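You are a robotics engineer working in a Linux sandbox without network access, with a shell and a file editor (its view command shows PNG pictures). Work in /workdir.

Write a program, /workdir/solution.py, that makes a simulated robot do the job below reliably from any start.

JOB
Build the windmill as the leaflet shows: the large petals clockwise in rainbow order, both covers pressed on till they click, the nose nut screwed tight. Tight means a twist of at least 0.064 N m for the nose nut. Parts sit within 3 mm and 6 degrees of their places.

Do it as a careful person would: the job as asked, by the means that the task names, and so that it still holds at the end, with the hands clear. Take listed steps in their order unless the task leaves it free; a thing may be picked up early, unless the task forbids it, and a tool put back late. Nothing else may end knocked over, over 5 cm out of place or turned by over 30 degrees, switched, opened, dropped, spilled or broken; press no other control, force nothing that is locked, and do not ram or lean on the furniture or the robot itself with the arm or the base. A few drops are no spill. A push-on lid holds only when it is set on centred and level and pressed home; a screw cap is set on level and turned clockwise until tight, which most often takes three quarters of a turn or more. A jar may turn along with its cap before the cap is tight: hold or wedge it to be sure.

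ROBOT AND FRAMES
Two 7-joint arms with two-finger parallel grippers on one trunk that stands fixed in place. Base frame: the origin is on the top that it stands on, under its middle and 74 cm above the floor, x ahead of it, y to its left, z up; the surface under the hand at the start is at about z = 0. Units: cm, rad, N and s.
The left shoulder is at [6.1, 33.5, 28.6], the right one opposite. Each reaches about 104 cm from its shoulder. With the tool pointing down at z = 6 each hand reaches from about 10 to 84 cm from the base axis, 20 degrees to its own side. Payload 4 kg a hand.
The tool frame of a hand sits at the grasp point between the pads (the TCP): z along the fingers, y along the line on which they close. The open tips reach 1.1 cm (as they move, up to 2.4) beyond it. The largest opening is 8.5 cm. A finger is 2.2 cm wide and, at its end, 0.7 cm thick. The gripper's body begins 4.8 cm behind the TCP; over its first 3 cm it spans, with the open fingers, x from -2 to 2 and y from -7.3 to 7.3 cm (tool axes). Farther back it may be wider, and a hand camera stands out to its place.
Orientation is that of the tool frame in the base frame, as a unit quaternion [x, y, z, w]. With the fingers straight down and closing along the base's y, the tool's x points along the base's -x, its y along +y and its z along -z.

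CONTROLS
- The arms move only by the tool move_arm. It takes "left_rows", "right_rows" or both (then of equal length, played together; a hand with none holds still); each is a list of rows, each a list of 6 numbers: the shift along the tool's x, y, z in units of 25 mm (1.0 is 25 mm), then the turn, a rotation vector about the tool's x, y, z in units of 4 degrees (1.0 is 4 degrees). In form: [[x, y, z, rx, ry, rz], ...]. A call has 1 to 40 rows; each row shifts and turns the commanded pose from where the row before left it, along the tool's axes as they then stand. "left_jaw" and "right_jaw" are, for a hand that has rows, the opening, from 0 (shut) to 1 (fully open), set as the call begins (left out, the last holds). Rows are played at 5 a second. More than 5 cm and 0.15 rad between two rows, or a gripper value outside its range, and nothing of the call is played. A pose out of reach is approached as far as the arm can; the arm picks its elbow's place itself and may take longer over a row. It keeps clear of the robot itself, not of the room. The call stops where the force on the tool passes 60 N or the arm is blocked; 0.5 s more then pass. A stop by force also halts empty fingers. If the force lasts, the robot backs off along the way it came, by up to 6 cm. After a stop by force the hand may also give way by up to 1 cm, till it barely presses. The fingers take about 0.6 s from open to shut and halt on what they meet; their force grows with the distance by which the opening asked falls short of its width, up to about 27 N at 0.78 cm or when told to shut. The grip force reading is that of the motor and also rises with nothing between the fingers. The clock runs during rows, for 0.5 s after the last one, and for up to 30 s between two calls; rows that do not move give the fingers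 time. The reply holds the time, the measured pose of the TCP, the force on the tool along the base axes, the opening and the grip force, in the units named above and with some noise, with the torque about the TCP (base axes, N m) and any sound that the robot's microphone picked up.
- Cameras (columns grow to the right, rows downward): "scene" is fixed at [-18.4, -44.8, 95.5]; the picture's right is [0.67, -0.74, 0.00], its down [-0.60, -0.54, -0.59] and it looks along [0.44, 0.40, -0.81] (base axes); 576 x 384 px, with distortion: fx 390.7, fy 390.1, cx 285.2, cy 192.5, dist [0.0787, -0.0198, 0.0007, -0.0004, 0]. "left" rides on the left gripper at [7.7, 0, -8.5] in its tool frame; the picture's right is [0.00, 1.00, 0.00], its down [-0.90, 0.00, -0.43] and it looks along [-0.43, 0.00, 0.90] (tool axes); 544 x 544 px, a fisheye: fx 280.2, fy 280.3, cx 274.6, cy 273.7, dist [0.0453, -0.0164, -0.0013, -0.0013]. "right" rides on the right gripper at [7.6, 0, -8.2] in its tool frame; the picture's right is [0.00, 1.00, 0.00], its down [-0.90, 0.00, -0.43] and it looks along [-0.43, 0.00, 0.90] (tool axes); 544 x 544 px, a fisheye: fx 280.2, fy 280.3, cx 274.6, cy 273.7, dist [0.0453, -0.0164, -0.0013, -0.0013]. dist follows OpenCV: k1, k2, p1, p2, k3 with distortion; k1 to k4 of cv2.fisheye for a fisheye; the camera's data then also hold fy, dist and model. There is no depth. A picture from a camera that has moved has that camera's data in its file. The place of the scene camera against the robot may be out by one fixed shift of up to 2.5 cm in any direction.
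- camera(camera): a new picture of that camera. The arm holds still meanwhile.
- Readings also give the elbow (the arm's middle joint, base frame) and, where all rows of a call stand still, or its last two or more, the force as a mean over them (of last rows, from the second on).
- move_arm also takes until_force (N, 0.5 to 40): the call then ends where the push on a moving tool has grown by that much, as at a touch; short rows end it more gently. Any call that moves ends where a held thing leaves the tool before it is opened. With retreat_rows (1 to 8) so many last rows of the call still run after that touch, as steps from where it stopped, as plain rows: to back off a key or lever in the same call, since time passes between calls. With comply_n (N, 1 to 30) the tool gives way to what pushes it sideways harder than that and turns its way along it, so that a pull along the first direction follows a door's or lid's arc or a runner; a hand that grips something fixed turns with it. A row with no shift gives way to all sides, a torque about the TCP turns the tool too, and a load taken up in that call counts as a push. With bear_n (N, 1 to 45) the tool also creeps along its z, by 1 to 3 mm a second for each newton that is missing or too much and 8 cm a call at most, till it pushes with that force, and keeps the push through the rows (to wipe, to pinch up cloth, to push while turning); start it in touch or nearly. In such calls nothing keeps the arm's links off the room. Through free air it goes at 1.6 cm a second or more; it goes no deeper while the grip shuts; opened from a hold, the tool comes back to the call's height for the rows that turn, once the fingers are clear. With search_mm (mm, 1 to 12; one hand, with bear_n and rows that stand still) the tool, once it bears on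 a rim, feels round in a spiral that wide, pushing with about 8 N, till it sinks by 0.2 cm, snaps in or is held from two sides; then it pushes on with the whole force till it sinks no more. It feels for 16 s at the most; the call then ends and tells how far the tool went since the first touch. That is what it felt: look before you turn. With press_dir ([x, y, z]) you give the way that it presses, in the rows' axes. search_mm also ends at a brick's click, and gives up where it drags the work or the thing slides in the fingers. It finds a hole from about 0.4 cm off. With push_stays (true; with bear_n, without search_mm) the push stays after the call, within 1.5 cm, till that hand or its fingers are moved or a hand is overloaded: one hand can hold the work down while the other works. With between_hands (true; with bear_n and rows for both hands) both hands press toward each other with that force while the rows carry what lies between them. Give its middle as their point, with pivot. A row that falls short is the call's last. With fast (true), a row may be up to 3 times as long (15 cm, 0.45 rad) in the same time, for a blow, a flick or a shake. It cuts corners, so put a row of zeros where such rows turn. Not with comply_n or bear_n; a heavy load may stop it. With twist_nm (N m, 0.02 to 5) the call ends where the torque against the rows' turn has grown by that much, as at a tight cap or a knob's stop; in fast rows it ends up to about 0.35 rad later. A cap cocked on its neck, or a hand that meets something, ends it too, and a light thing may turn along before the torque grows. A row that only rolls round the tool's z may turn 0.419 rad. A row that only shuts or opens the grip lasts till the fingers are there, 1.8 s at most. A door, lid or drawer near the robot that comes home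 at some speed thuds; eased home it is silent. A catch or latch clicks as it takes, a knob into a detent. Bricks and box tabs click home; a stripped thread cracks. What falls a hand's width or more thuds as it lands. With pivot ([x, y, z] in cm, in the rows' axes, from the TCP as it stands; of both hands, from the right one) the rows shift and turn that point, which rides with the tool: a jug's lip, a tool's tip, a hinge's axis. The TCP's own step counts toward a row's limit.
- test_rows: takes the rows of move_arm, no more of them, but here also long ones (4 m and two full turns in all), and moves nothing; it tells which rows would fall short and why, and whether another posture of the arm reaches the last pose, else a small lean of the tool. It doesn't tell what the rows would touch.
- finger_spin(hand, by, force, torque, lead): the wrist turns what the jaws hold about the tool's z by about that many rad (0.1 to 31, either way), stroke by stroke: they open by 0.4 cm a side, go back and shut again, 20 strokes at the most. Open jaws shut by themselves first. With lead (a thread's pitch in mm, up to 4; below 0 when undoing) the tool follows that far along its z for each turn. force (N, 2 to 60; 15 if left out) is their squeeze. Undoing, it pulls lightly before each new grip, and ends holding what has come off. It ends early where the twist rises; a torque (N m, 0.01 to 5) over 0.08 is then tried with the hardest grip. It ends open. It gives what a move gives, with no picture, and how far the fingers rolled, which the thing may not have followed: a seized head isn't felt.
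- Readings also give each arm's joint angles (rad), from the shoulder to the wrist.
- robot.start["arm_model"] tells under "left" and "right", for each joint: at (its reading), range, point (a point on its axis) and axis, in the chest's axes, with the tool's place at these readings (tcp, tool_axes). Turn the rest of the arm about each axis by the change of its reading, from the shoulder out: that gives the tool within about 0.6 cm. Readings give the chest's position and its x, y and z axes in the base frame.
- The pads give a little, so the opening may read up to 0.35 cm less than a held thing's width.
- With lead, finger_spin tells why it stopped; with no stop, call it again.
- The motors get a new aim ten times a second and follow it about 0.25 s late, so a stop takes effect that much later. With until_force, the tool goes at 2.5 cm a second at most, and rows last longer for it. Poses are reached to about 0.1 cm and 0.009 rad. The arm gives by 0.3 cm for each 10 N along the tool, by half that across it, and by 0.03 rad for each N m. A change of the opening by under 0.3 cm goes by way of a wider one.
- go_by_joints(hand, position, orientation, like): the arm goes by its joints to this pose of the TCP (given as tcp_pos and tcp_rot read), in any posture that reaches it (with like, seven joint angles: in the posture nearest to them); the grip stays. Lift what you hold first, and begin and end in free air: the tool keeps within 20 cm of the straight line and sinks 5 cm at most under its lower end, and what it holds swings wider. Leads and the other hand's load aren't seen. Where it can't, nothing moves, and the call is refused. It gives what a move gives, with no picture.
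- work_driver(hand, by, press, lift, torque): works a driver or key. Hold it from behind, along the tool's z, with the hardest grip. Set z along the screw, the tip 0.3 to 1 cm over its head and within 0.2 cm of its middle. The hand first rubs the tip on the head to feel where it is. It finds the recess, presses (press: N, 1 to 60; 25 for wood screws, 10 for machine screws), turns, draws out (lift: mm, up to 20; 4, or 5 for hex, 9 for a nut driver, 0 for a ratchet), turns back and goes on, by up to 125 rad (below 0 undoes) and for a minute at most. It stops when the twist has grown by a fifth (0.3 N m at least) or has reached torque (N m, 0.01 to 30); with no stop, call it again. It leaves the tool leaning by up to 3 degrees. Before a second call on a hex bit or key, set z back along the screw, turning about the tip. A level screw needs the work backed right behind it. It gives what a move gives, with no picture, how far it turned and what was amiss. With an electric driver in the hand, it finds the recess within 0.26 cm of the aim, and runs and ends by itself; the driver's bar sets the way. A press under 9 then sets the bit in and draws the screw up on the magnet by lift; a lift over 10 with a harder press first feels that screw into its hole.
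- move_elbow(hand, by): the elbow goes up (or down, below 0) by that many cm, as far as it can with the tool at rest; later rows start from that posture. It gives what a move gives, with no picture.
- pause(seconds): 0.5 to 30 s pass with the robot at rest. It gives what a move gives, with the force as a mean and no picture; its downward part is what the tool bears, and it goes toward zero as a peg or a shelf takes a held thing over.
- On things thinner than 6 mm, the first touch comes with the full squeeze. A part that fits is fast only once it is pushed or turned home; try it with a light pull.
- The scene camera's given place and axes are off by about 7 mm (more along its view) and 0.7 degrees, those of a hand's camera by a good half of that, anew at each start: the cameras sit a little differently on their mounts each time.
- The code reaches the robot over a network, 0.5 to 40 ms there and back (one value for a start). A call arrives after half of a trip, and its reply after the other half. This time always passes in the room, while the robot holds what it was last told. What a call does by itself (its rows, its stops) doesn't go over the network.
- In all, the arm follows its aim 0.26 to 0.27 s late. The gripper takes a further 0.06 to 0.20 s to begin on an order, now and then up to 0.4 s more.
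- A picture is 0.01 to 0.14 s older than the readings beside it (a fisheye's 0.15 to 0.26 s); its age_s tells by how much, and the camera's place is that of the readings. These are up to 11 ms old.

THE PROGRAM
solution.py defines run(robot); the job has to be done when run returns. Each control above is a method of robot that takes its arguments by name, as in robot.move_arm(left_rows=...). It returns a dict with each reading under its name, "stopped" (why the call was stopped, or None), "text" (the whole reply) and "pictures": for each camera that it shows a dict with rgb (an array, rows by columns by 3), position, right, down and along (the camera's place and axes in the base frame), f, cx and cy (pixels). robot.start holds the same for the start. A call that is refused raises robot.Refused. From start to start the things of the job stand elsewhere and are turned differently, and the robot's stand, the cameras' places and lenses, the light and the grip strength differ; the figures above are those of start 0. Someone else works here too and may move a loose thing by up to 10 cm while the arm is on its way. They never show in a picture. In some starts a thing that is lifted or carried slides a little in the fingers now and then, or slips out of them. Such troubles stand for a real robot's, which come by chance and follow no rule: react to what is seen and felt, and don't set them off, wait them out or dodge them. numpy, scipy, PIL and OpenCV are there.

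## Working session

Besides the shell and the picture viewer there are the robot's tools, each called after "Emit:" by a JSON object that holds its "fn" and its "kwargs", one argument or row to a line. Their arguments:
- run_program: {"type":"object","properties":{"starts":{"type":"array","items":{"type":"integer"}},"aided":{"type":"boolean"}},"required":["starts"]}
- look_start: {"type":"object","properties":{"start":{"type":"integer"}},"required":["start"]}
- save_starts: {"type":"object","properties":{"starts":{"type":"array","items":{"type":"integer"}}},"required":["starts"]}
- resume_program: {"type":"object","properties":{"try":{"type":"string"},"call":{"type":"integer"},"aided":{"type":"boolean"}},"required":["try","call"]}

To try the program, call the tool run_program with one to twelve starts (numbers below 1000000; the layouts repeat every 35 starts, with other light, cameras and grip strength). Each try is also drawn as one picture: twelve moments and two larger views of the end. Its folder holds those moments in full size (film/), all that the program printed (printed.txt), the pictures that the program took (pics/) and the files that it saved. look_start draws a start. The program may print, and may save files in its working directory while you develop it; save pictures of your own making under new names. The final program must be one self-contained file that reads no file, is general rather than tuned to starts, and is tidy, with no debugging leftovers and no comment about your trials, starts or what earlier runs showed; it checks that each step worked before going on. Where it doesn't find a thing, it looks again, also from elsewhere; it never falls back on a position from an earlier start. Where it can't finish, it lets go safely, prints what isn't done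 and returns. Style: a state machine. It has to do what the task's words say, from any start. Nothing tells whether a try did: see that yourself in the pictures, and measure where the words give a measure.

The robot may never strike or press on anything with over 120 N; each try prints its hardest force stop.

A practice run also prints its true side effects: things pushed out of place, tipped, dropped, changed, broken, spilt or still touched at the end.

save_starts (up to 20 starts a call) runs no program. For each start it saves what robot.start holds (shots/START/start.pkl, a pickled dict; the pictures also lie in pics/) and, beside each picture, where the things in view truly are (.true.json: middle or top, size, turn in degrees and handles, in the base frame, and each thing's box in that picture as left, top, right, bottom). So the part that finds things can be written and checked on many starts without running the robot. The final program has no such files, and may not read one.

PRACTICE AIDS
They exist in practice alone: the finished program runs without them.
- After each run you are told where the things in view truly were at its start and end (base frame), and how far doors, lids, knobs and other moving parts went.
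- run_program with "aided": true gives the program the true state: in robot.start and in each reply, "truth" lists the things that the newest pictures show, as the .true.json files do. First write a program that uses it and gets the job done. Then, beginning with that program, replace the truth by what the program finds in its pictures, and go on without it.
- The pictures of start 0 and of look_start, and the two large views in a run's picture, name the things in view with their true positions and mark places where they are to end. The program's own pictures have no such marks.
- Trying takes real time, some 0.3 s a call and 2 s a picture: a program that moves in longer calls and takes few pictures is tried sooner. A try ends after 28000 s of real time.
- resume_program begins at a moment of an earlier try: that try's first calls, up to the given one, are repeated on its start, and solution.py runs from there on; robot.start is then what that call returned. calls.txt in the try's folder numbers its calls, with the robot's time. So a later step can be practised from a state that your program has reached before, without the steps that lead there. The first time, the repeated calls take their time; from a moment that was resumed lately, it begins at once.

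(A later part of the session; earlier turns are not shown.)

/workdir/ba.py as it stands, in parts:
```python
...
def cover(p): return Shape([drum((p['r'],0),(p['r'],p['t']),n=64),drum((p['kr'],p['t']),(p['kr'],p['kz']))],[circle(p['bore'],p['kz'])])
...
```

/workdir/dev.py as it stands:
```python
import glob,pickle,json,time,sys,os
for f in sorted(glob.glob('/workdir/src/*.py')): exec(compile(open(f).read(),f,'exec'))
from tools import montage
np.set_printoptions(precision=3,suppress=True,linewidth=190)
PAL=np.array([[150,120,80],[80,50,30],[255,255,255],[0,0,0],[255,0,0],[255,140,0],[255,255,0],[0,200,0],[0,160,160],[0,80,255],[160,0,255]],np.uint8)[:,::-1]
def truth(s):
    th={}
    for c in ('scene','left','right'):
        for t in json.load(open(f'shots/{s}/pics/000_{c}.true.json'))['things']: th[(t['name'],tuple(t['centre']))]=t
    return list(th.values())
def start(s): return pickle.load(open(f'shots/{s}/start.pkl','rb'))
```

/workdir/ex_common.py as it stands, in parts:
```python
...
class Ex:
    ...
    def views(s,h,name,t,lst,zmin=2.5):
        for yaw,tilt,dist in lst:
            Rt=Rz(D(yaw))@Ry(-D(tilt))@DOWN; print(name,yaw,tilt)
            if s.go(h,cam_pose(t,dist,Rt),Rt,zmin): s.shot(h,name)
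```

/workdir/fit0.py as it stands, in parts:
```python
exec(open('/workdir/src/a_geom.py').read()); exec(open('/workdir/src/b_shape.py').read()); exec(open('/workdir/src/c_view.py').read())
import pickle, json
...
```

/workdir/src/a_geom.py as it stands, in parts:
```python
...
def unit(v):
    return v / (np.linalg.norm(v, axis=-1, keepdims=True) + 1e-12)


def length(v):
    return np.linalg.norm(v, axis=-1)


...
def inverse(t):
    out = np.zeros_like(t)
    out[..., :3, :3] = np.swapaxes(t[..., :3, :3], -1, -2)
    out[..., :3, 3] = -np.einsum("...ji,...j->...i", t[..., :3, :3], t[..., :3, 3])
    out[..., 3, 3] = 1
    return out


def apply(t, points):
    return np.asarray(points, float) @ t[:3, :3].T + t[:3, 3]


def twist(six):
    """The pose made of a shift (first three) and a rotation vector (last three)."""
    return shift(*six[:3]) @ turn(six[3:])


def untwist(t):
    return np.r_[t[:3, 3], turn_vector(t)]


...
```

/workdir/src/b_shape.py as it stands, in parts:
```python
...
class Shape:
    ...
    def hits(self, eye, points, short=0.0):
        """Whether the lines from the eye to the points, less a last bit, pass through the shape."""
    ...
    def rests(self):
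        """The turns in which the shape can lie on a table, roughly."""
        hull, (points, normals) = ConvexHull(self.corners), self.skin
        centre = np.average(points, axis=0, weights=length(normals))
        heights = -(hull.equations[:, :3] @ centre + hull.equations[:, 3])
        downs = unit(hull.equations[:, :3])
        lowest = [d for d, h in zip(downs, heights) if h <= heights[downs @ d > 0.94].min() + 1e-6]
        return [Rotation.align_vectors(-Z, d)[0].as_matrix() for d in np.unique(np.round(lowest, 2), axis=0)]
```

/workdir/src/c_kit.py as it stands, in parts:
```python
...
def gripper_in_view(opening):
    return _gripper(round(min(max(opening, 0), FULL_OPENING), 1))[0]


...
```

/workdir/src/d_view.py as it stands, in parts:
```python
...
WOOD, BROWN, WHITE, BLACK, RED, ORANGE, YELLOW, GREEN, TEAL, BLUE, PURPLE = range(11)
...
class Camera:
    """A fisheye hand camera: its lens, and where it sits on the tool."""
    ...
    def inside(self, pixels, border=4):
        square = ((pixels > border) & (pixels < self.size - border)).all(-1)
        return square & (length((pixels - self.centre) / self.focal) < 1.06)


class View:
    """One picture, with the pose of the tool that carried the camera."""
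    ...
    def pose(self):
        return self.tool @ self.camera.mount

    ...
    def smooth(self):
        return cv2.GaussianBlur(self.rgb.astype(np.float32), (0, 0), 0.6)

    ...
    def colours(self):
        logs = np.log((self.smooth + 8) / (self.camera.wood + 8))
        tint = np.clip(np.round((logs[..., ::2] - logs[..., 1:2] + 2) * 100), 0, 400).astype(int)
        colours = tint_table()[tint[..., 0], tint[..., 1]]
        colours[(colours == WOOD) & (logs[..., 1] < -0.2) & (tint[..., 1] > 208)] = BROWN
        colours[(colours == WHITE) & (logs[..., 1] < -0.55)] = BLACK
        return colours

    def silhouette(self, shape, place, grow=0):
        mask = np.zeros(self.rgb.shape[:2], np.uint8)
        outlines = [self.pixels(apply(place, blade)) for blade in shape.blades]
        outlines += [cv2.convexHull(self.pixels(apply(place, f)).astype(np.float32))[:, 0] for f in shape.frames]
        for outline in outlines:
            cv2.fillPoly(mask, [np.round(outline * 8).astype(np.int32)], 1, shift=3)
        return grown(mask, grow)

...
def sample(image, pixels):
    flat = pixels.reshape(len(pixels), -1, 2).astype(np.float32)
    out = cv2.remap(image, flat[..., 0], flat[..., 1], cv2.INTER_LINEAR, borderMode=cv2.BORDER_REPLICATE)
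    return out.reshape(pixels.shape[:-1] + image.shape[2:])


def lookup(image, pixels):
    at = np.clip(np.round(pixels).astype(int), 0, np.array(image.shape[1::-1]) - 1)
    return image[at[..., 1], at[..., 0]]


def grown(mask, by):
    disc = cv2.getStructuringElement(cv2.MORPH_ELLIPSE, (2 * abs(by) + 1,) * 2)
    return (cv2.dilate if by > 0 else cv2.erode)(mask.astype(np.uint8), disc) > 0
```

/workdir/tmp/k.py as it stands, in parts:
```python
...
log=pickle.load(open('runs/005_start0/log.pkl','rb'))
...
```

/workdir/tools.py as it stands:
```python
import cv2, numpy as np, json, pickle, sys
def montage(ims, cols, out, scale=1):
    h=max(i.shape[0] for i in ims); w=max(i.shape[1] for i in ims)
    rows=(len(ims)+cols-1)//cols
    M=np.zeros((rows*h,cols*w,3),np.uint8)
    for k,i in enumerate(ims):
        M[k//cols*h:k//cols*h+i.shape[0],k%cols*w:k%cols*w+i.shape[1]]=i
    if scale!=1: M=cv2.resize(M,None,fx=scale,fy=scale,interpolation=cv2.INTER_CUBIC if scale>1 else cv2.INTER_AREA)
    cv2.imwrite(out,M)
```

View /workdir/tmp/m.png

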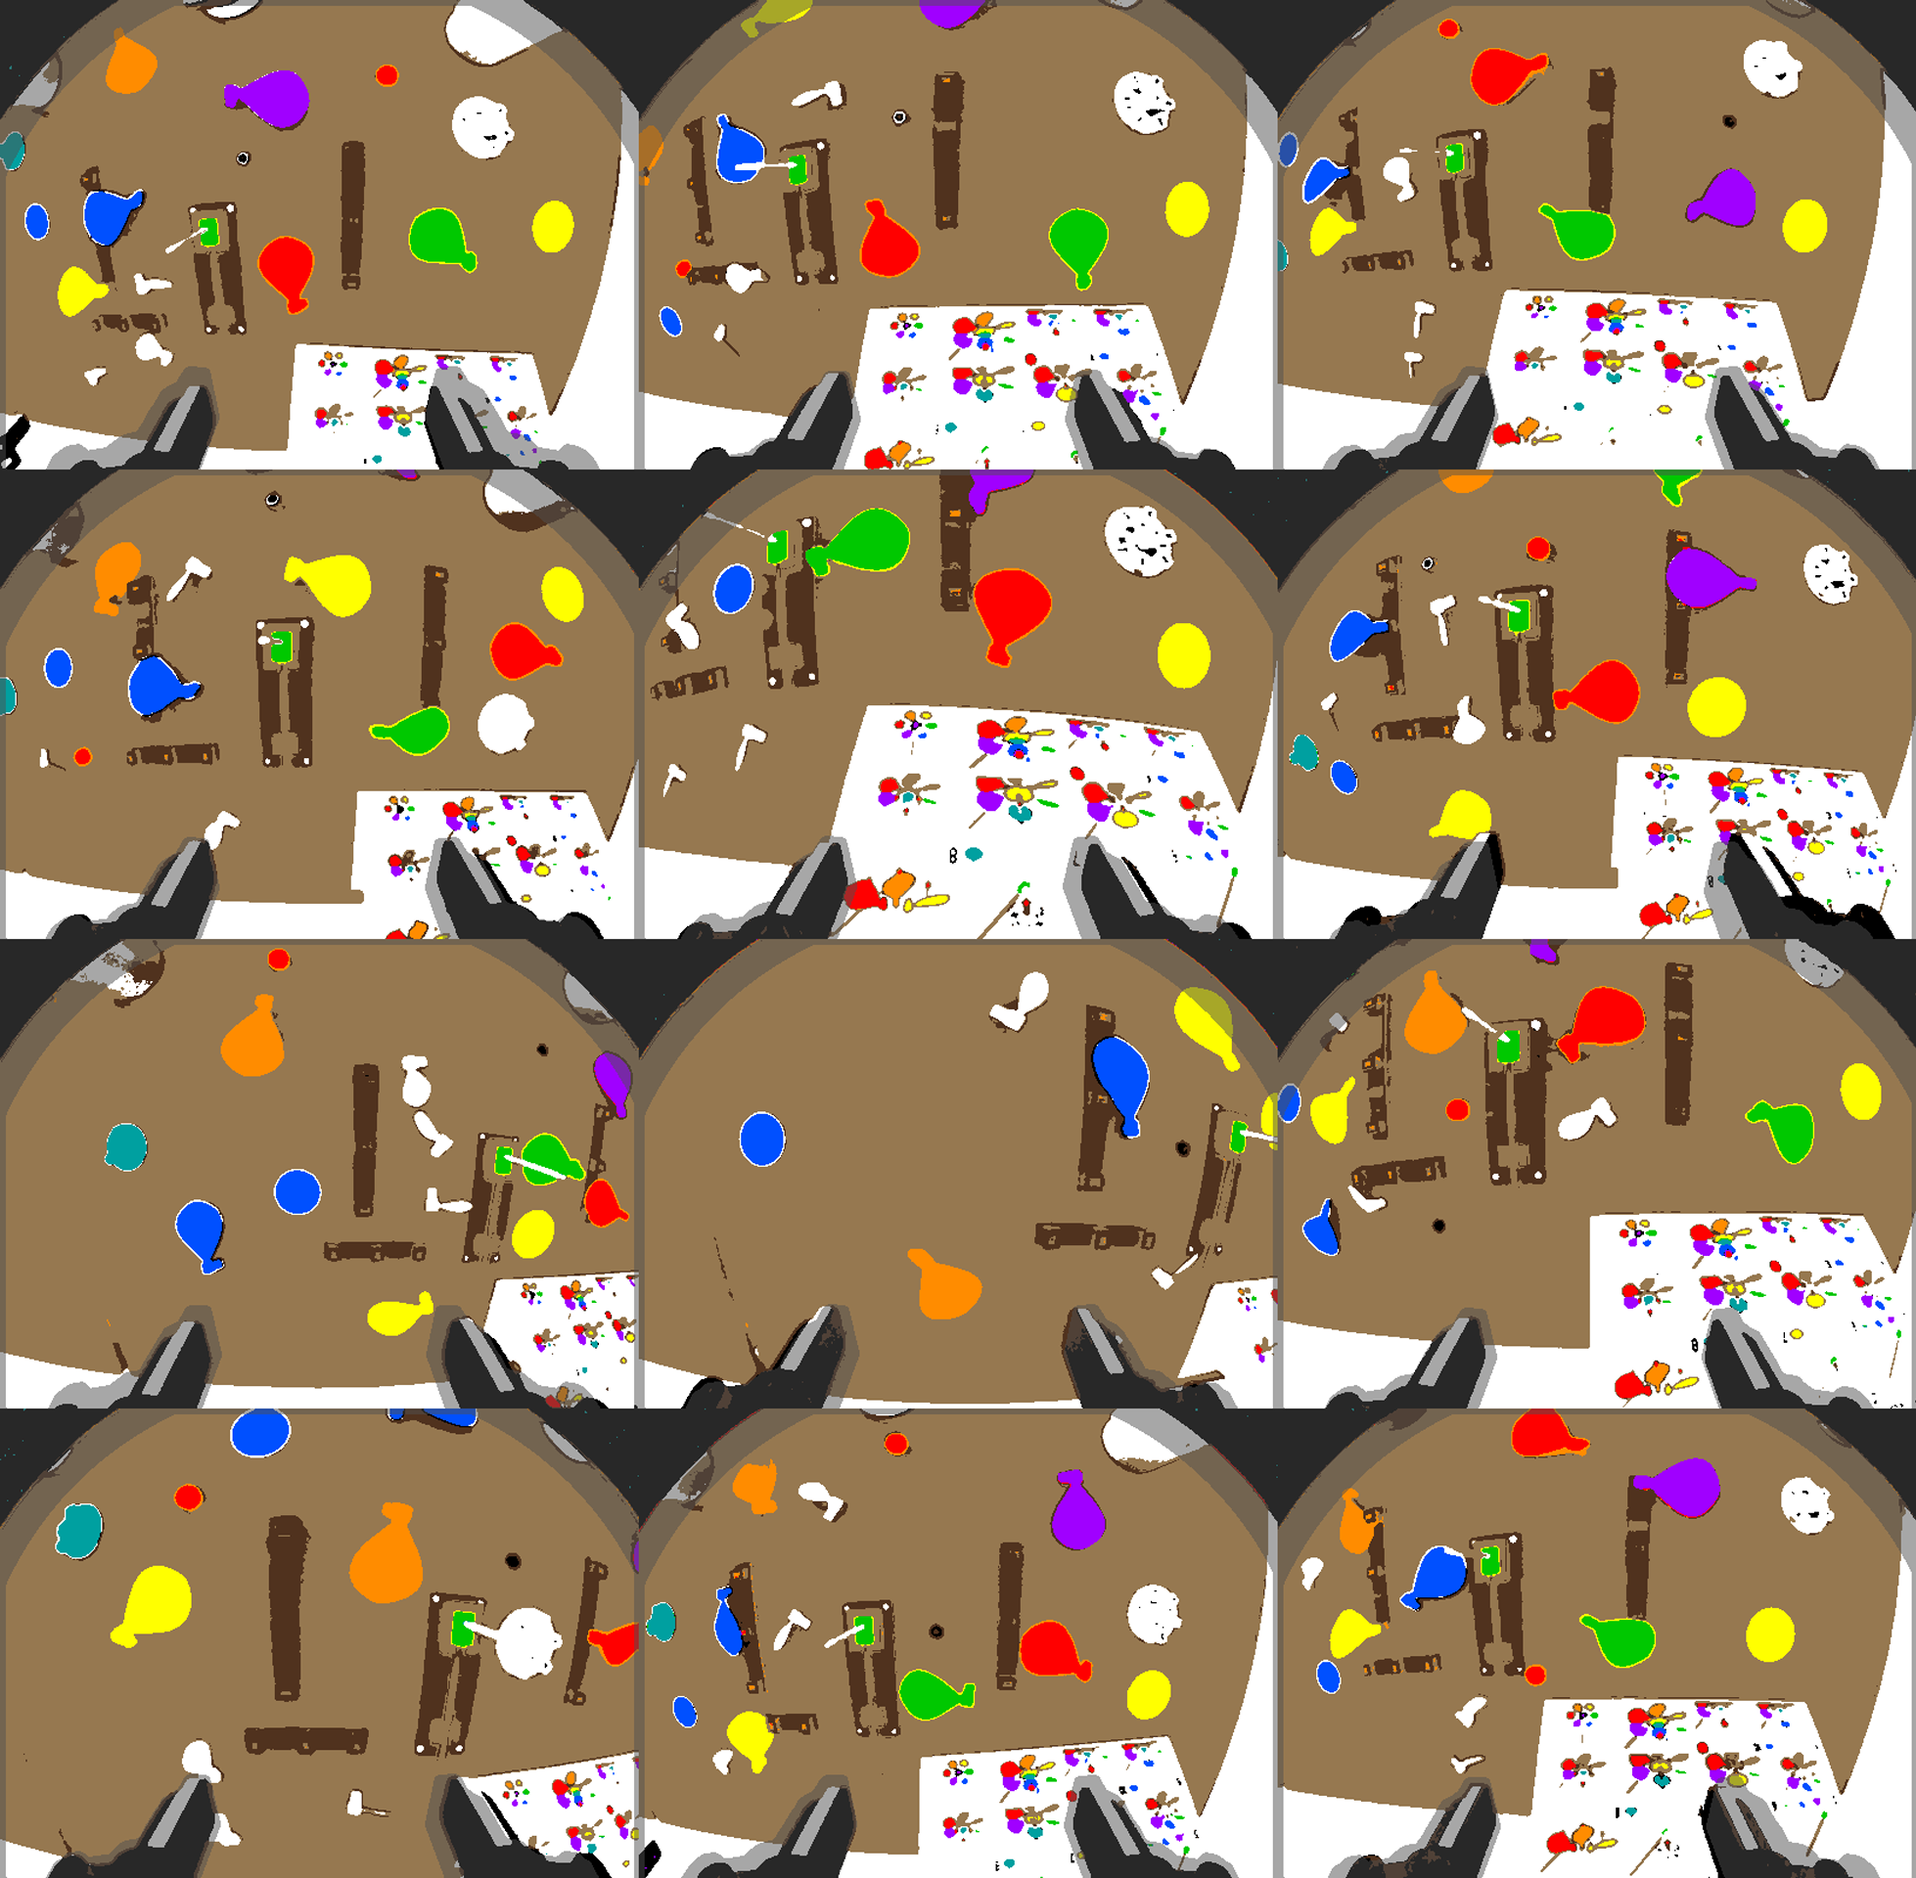

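```bash
cd /workdir && python3 - <<'E'
s=open('src/b_shape.py').read()
s=s.replace('''        hull, (points, normals) = ConvexHull(self.corners), self.skin
        centre = np.average(points, axis=0, weights=length(normals))
''','''        hull = ConvexHull(self.corners)
        centre = np.average([h.points.mean(0) for h in self.hulls], axis=0, weights=[h.volume for h in self.hulls])
''')
open('src/b_shape.py','w').write(s)
s=open('src/d_view.py').read()
s=s.replace("< 1.06)","< 1.13)").replace("logs[..., 1] < -0.55","logs[..., 1] < -0.35")
open('src/d_view.py','w').write(s)
E
cat > src/e_fit.py <<'E'


# ----------------------------------------------------------------------------------------------
# Fitting shapes to pictures
# ----------------------------------------------------------------------------------------------

@dataclass(eq=False)
class Thing:
    name: str
    shape: Shape
    colour: int | None
    pose: np.ndarray | None = None

    @property
    def middle(self):
        return apply(self.pose, self.shape.middle)

    @property
    def cloud(self):
        return apply(self.pose, self.shape.cloud)

    def at(self, place):
        return Thing(self.name, self.shape, self.colour, place)


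# How far a fit may stray from its first guess: shifts and turns along the thing's own axes.
FREE = np.array([1, 1, 1, 0.3, 0.3, 0.3])
STANDING = np.array([1, 1, 1e-4, 1e-5, 1e-5, 0.3])


def visible_edges(thing, view, others):
    """Which edge points of a thing the view shows, and which of those lie on an outline."""
    shape, eye = thing.shape, apply(inverse(thing.pose), view.eye)
    facing = [(unit(eye - shape.points) * n).sum(1) for n in shape.normals]
    outline = facing[0] * facing[1] < 0
    chosen = np.flatnonzero(outline | shape.sharp & (np.minimum(*facing) > 0.2))
    points = apply(thing.pose, shape.points[chosen])
    shown = ~lookup(view.blind, view.pixels(points))
    for other in [thing, *others]:
        back = inverse(other.pose)
        shown[shown] = ~other.shape.hits(apply(back, view.eye), apply(back, points[shown]), 0.1)
    return chosen[shown], outline[chosen[shown]]


def find_edges(thing, view, others, reach):
    """Searches across each visible edge. Gives the points, their image normals, offsets and weights."""
    chosen, outline = visible_edges(thing, view, others)
    points = apply(thing.pose, thing.shape.points[chosen])
    if not len(points):
        return points, np.zeros((0, 2)), np.zeros(0), np.zeros(0)
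    axes, pixels = thing.pose[:3, :3].T, view.pixels(points)
    along = unit(view.pixels(points + 0.01 * thing.shape.tangents[chosen] @ axes) - pixels)
    across = along[:, ::-1] * [-1, 1]
    outward = view.pixels(points + 0.01 * thing.shape.outward[chosen] @ axes) - pixels
    across *= np.where((across * outward).sum(1) < 0, -1, 1)[:, None]
    steps = np.arange(-reach - 1, reach + 1.01, 0.5)
    line = pixels[:, None] + across[:, None] * steps[:, None]
    profile = sum(sample(view.smooth, line + k * along[:, None]) for k in (-1, 0, 1)) / 3
    change, steps = profile[:, 2:] - profile[:, :-2], steps[1:-1]
    if thing.colour not in (None, BLACK, BROWN):
        shade = unit(profile[:, 1:-1])
        shadow = shade * (change * shade).sum(-1, keepdims=True)
        change = np.where(outline[:, None, None], 2 * change - 1.3 * shadow, change)
    strength = length(change)
    peaks = (strength[:, 1:-1] >= strength[:, 2:]) & (strength[:, 1:-1] > strength[:, :-2])
    merit = peaks * strength[:, 1:-1] * np.exp(-0.5 * (steps[1:-1] / (0.7 * reach)) ** 2)
    if thing.colour is not None:
        own = view.showing(thing.colour)
        merit *= lookup(own, line[:, 2:-2] - 1.5 * across[:, None]) | lookup(own, line[:, 2:-2] - 3 * across[:, None])
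    rows, best = np.arange(len(points)), merit.argmax(1) + 1
    before, top, after = (strength[rows, best + k] for k in (-1, 0, 1))
    offsets = steps[best] + np.clip(0.25 * (before - after) / np.minimum(before - 2 * top + after, -1e-6), -0.5, 0.5)
    return points, across, offsets, np.clip((top - 2) / 10, 0, 1) * (merit.max(1) > 0)


def edge_equations(thing, view, others, reach):
    """Rows that tie small moves of the thing (first six) and of the camera's mount to the offsets seen."""
    points, across, offsets, weights = find_edges(thing, view, others, reach)
    pixels = view.pixels(points)
    slopes = np.stack([((view.pixels(points + 1e-4 * e) - pixels) * across).sum(1) / 1e-4 for e in np.eye(3)], 1)
    rows = []
    for frame, sign in ((thing.pose, 1), (view.pose, -1)):
        local = slopes @ frame[:3, :3] * sign
        rows += [local, np.cross(apply(inverse(frame), points), local)]
    spacing = min(1.0, 20 / length(view.eye - thing.middle))
    return np.concatenate(rows, 1), offsets, weights * spacing / (1 + (offsets / (reach / 4)) ** 2)


def refine(thing, views, others=(), slack=FREE, reaches=(5, 4, 3, 2, 2, 1.6)):
    """The thing, moved so that its edges lie on those in the views."""
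    first = thing.pose
    for reach in reaches:
        normal = np.diag(1 / slack ** 2)
        wanted = -normal @ untwist(inverse(first) @ thing.pose)
        for view in views:
            rows, offsets, weights = edge_equations(thing, view, others, reach)
            normal = normal + rows[:, :6].T @ (rows[:, :6] * weights[:, None])
            wanted = wanted + rows[:, :6].T @ (offsets * weights)
        thing = thing.at(thing.pose @ twist(np.linalg.solve(normal, wanted)))
    return thing


def support(thing, views, others=()):
    """The share of the thing's visible edges that the views bear out, and how many were looked at."""
    found = [find_edges(thing, view, others, 2.0)[2:] for view in views]
    offsets, weights = (np.concatenate(column) for column in zip(*found))
    return (np.minimum(2 * weights, 1) * np.exp(-(offsets / 1.1) ** 2)).sum() / max(len(offsets), 1), len(offsets)


def adjust_mounts(things, slacks, views, reach):
    """One step that moves the things and the cameras' mounts together onto the edges in all views."""
    cameras = list(dict.fromkeys(view.camera for view in views))
    normal = np.diag(1 / np.concatenate(slacks + [np.array([0.1] * 3 + [0.01] * 3)] * len(cameras)) ** 2)
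    wanted = np.zeros(len(normal))
    for k, thing in enumerate(things):
        near = [t for t in things if t is not thing and length(t.middle - thing.middle) < 14 + t.shape.radius]
        for view in views:
            rows, offsets, weights = edge_equations(thing, view, near, reach)
            at = np.r_[6 * k + np.arange(6), 6 * (len(things) + cameras.index(view.camera)) + np.arange(6)]
            normal[np.ix_(at, at)] += rows.T @ (rows * weights[:, None])
            wanted[at] += rows.T @ (offsets * weights)
    steps = np.linalg.solve(normal, wanted).reshape(-1, 6)
    for thing, step in zip(things, steps):
        thing.pose = thing.pose @ twist(step)
    for camera, step in zip(cameras, steps[len(things):]):
        camera.mount = camera.mount @ twist(step)


def mount_from_fingers(view):
    """A first correction of the camera's place: the shift that lays the gripper's outline on its picture."""
    shape = gripper_in_view(view.opening)
    gripper = Thing("gripper", shape, None, view.tool)
    light = np.log(view.smooth[..., 0] + 12)
    for span, width in ((1.8, 8), (0.6, 4), (0.2, 2), (0.07, 1.5)):
        to_camera = inverse(view.camera.mount)
        pixels = view.camera.pixels(apply(to_camera, shape.points))
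        mask = view.silhouette(shape, gripper.pose).astype(np.float32)
        slope = np.stack(np.gradient(cv2.GaussianBlur(mask, (0, 0), 2))[::-1], -1)
        rim = lookup(grown(mask, 1) & ~grown(mask, -1), pixels) & view.camera.inside(pixels, 25) & (pixels[:, 1] < 490)
        outward = -unit(lookup(slope, pixels[rim]))
        shifts = np.array(list(itertools.product(np.linspace(-span, span, 13), repeat=3)))
        moved_rim = view.camera.pixels(apply(to_camera, shape.points[rim]) - shifts[:, None])
        blurred = cv2.GaussianBlur(light, (0, 0), width / 2)
        contrast = sample(blurred, moved_rim + width * outward) - sample(blurred, moved_rim - width * outward)
        view.camera.mount = view.camera.mount @ pose(shifts[np.clip(contrast, -0.3, 1).mean(1).argmax()])


class Window:
    """A small, undistorted cut from a map of evidence, looking at one spot."""

    SIZE = 96

    def __init__(self, view, evidence, spot, radius):
        ahead = unit(spot - view.eye)
        right = unit(np.cross(view.pose[:3, 1], ahead))
        self.axes = np.array([right, np.cross(ahead, right), ahead], np.float32)
        self.eye = view.eye.astype(np.float32)
        self.focal = self.SIZE / 2 / min(radius / length(spot - view.eye), 1.5)
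        flat = (np.stack(np.meshgrid(*[np.arange(self.SIZE)] * 2), -1) - self.SIZE / 2) / self.focal
        rays = np.concatenate([flat, np.ones_like(flat[..., :1])], -1) @ self.axes
        self.evidence = cv2.GaussianBlur(sample(evidence, view.pixels(view.eye + rays)), (0, 0), 0.9)

    def scores(self, shape, poses):
        """For each pose, the evidence summed over the area that the shape would cover."""
        points, normals = shape.skin
        turns = self.axes @ poses[:, :3, :3].astype(np.float32)
        local = turns @ points.T + ((poses[:, :3, 3].astype(np.float32) - self.eye) @ self.axes.T)[..., None]
        scale = np.float32(self.focal) / np.maximum(local[:, 2], 1)
        seen = cv2.remap(self.evidence, local[:, 0] * scale + self.SIZE / 2, local[:, 1] * scale + self.SIZE / 2,
                         cv2.INTER_LINEAR, borderValue=-0.5)
        return (seen * np.abs(turns[:, 2] @ normals.T)).sum(1) / 2


def jiggled(shape, poses, distance, angle, random):
    """The poses, shifted and turned at random about the shape's middle."""
    size = random.random((len(poses), 1)) + 0.2
    out = poses.copy()
    turns = Rotation.from_rotvec(random.normal(size=(len(poses), 3)) * angle * size).as_matrix()
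    out[:, :3, :3] = turns @ poses[:, :3, :3]
    out[:, :3, 3] += (poses - out)[:, :3, :3] @ shape.middle + random.normal(size=(len(poses), 3)) * distance * size
    return out


def lowest_point(shape, poses):
    return (poses[..., 2, :3] @ shape.corners.T).min(-1) + poses[..., 2, 3]


def climb(shape, poses, score, settle, rounds):
    """Improves the best of many poses side by side, and gives the distinct ones, best first."""
    random = np.random.default_rng(1)
    scores = score(poses)
    for keep, tries, scale in rounds:
        order = np.argsort(-scores)[:keep]
        poses, scores = poses[order], scores[order]
        rivals = settle(jiggled(shape, np.repeat(poses, tries, 0), scale * (0.15 + 0.07 * shape.radius), 0.25 * scale, random))
        marks = score(rivals).reshape(-1, tries)
        better = marks.max(1) > scores
        poses[better] = rivals[np.arange(len(poses)) * tries + marks.argmax(1)][better]
        scores = np.maximum(scores, marks.max(1))
    distinct = []
    for candidate in poses[np.argsort(-scores)]:
        corners = apply(candidate, shape.corners)
        if all(cKDTree(apply(d, shape.corners)).query(corners)[0].max() > 0.3 + 0.1 * shape.radius for d in distinct):
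            distinct.append(candidate)
    return distinct
E
python3 - <<'E'
s=open('/workdir/src/d_view.py').read()
s=s.replace('''    def silhouette(''','''    def showing(self, colour):
        """The pixels that may belong to a thing of this colour."""
        akin = {WHITE: (WHITE, BLACK), BLACK: (BLACK, BROWN, WHITE), BROWN: (BROWN, BLACK)}
        return np.isin(np.arange(PURPLE + 1), akin.get(colour, colour))[self.colours]

    def silhouette(''')
open('/workdir/src/d_view.py','w').write(s)
E
cat > tmp/v.py <<'E'
exec(open('dev.py').read())
ims=[]; 
for s in range(25):
    st=start(s)
    for h in ('left','right'):
        v=View(st,Camera(st,h)); m0=v.camera.mount; t=time.time(); mount_from_fingers(v); print(s,h,v.camera.mount[:3,3],untwist(inverse(m0)@v.camera.mount)[:3],round(time.time()-t,2))
        im=v.rgb[...,::-1].copy(); m=v.silhouette(gripper_in_view(8.5),v.tool); im[m&~grown(m,-1)]=(255,0,255); ims.append(im[300:500])
montage(ims[:36],4,'tmp/m.png',.9)
E
python3 tmp/v.py
```

```text
0 left [ 8.399  0.143 -8.774] [ 0.133 -0.555 -0.623] 0.27
0 right [ 8.    -0.535 -9.415] [-0.535  0.168 -1.167] 0.2
1 left [ 7.56  -0.063 -8.466] [-0.023  0.223  0.067] 0.3
1 right [ 7.907  0.158 -7.944] [ 0.178 -0.488  0.433] 0.17
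2 left [ 7.688 -0.152 -8.527] [-0.122 -0.033 -0.157] 0.18
2 right [ 7.799  0.383 -8.511] [ 0.333 -0.078  0.012] 0.18
3 left [ 7.83  -0.355 -8.095] [-0.245 -0.312  0.212] 0.16
3 right [ 7.978  0.432 -9.07 ] [ 0.412 -0.077 -0.602] 0.16
4 left [ 7.857 -0.167 -8.832] [-0.067 -0.    -0.457] 0.19
4 right [ 7.752 -0.328 -8.69 ] [-0.378 -0.    -0.167] 0.19
5 left [ 7.682 -0.032 -8.526] [-0.012 -0.033 -0.167] 0.21
5 right [ 8.114 -0.482 -8.449] [-0.522 -0.422 -0.1  ] 0.37
6 left [ 7.659  0.265 -8.471] [ 0.245 -0.045 -0.067] 0.19
6 right [ 7.942  0.388 -8.321] [ 0.378 -0.3    0.067] 0.17
7 left [ 7.489 -0.152 -8.521] [-0.2    0.212  0.   ] 0.13
7 right [ 7.676 -0.039 -8.127] [-0.033 -0.122  0.333] 0.13
8 left [ 7.843  0.197 -8.23 ] [ 0.133 -0.278  0.067] 0.14
8 right [ 8.232 -0.215 -8.92 ] [-0.2   -0.343 -0.557] 0.18
9 left [ 7.162 -0.11  -7.855] [-0.19   0.157  0.69 ] 0.16
9 right [ 7.348 -0.253 -8.538] [-0.243  0.322  0.167] 0.15
10 left [ 7.303  0.342 -8.61 ] [ 0.412  0.4   -0.008] 0.14
10 right [ 7.529  0.081 -8.324] [0.057 0.057 0.255] 0.15
11 left [ 7.625  0.145 -8.118] [ 0.155 -0.157  0.255] 0.15
11 right [ 7.267  0.129 -7.776] [0.112 0.067 0.867] 0.15
12 left [ 7.303 -0.517 -8.678] [-0.5    0.6   -0.033] 0.24
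12 right [ 7.426 -0.398 -8.078] [-0.388  0.022  0.522] 0.15
13 left [ 7.879  0.468 -8.193] [ 0.388 -0.223  0.145] 0.18
13 right [ 7.606  0.378 -8.802] [ 0.388  0.167 -0.2  ] 0.18
14 left [ 7.483 -0.023 -8.361] [-0.143  0.188  0.155] 0.18
14 right [ 7.373 -0.077 -8.624] [-0.067  0.3    0.067] 0.2
15 left [ 7.5   -0.29  -8.392] [-0.345  0.178  0.122] 0.18
15 right [ 7.413 -0.173 -7.826] [-0.143 -0.075  0.755] 0.16
16 left [ 7.714  0.233 -7.491] [ 0.233 -0.332  0.855] 0.14
16 right [ 7.583  0.313 -8.773] [ 0.3    0.157 -0.167] 0.19
17 left [ 7.745  0.203 -8.32 ] [ 0.133 -0.065  0.102] 0.14
17 right [ 8.116  0.493 -8.304] [ 0.533 -0.5    0.012] 0.19
18 left [ 7.444  0.018 -8.242] [0.088 0.19  0.288] 0.16
18 right [ 7.287 -0.212 -8.27 ] [-0.222  0.212  0.4  ] 0.16
19 left [ 7.459 -0.197 -7.991] [-0.167 -0.022  0.465] 0.13
19 right [ 7.531 -0.438 -8.567] [-0.488  0.155  0.022] 0.14
20 left [ 7.662  0.453 -8.09 ] [ 0.433 -0.067  0.345] 0.16
20 right [ 7.738  0.315 -8.856] [ 0.355  0.078 -0.323] 0.19
21 left [ 7.769 -0.128 -8.413] [-0.178 -0.155 -0.067] 0.17
21 right [ 7.7    0.193 -8.372] [ 0.188 -0.055  0.122] 0.18
22 left [ 8.273  0.09  -9.147] [ 0.2   -0.222 -0.912] 0.18
22 right [ 7.579  0.263 -7.831] [ 0.243 -0.232  0.697] 0.14
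23 left [ 7.509 -0.378 -8.039] [-0.478  0.067  0.443] 0.14
23 right [ 8.174  0.04  -8.858] [ 0.1   -0.287 -0.5  ] 0.17
24 left [ 8.252 -0.16  -8.129] [-0.1 -0.7 -0. ] 0.13
24 right [ 8.144 -0.467 -9.229] [-0.477 -0.122 -0.822] 0.27
```

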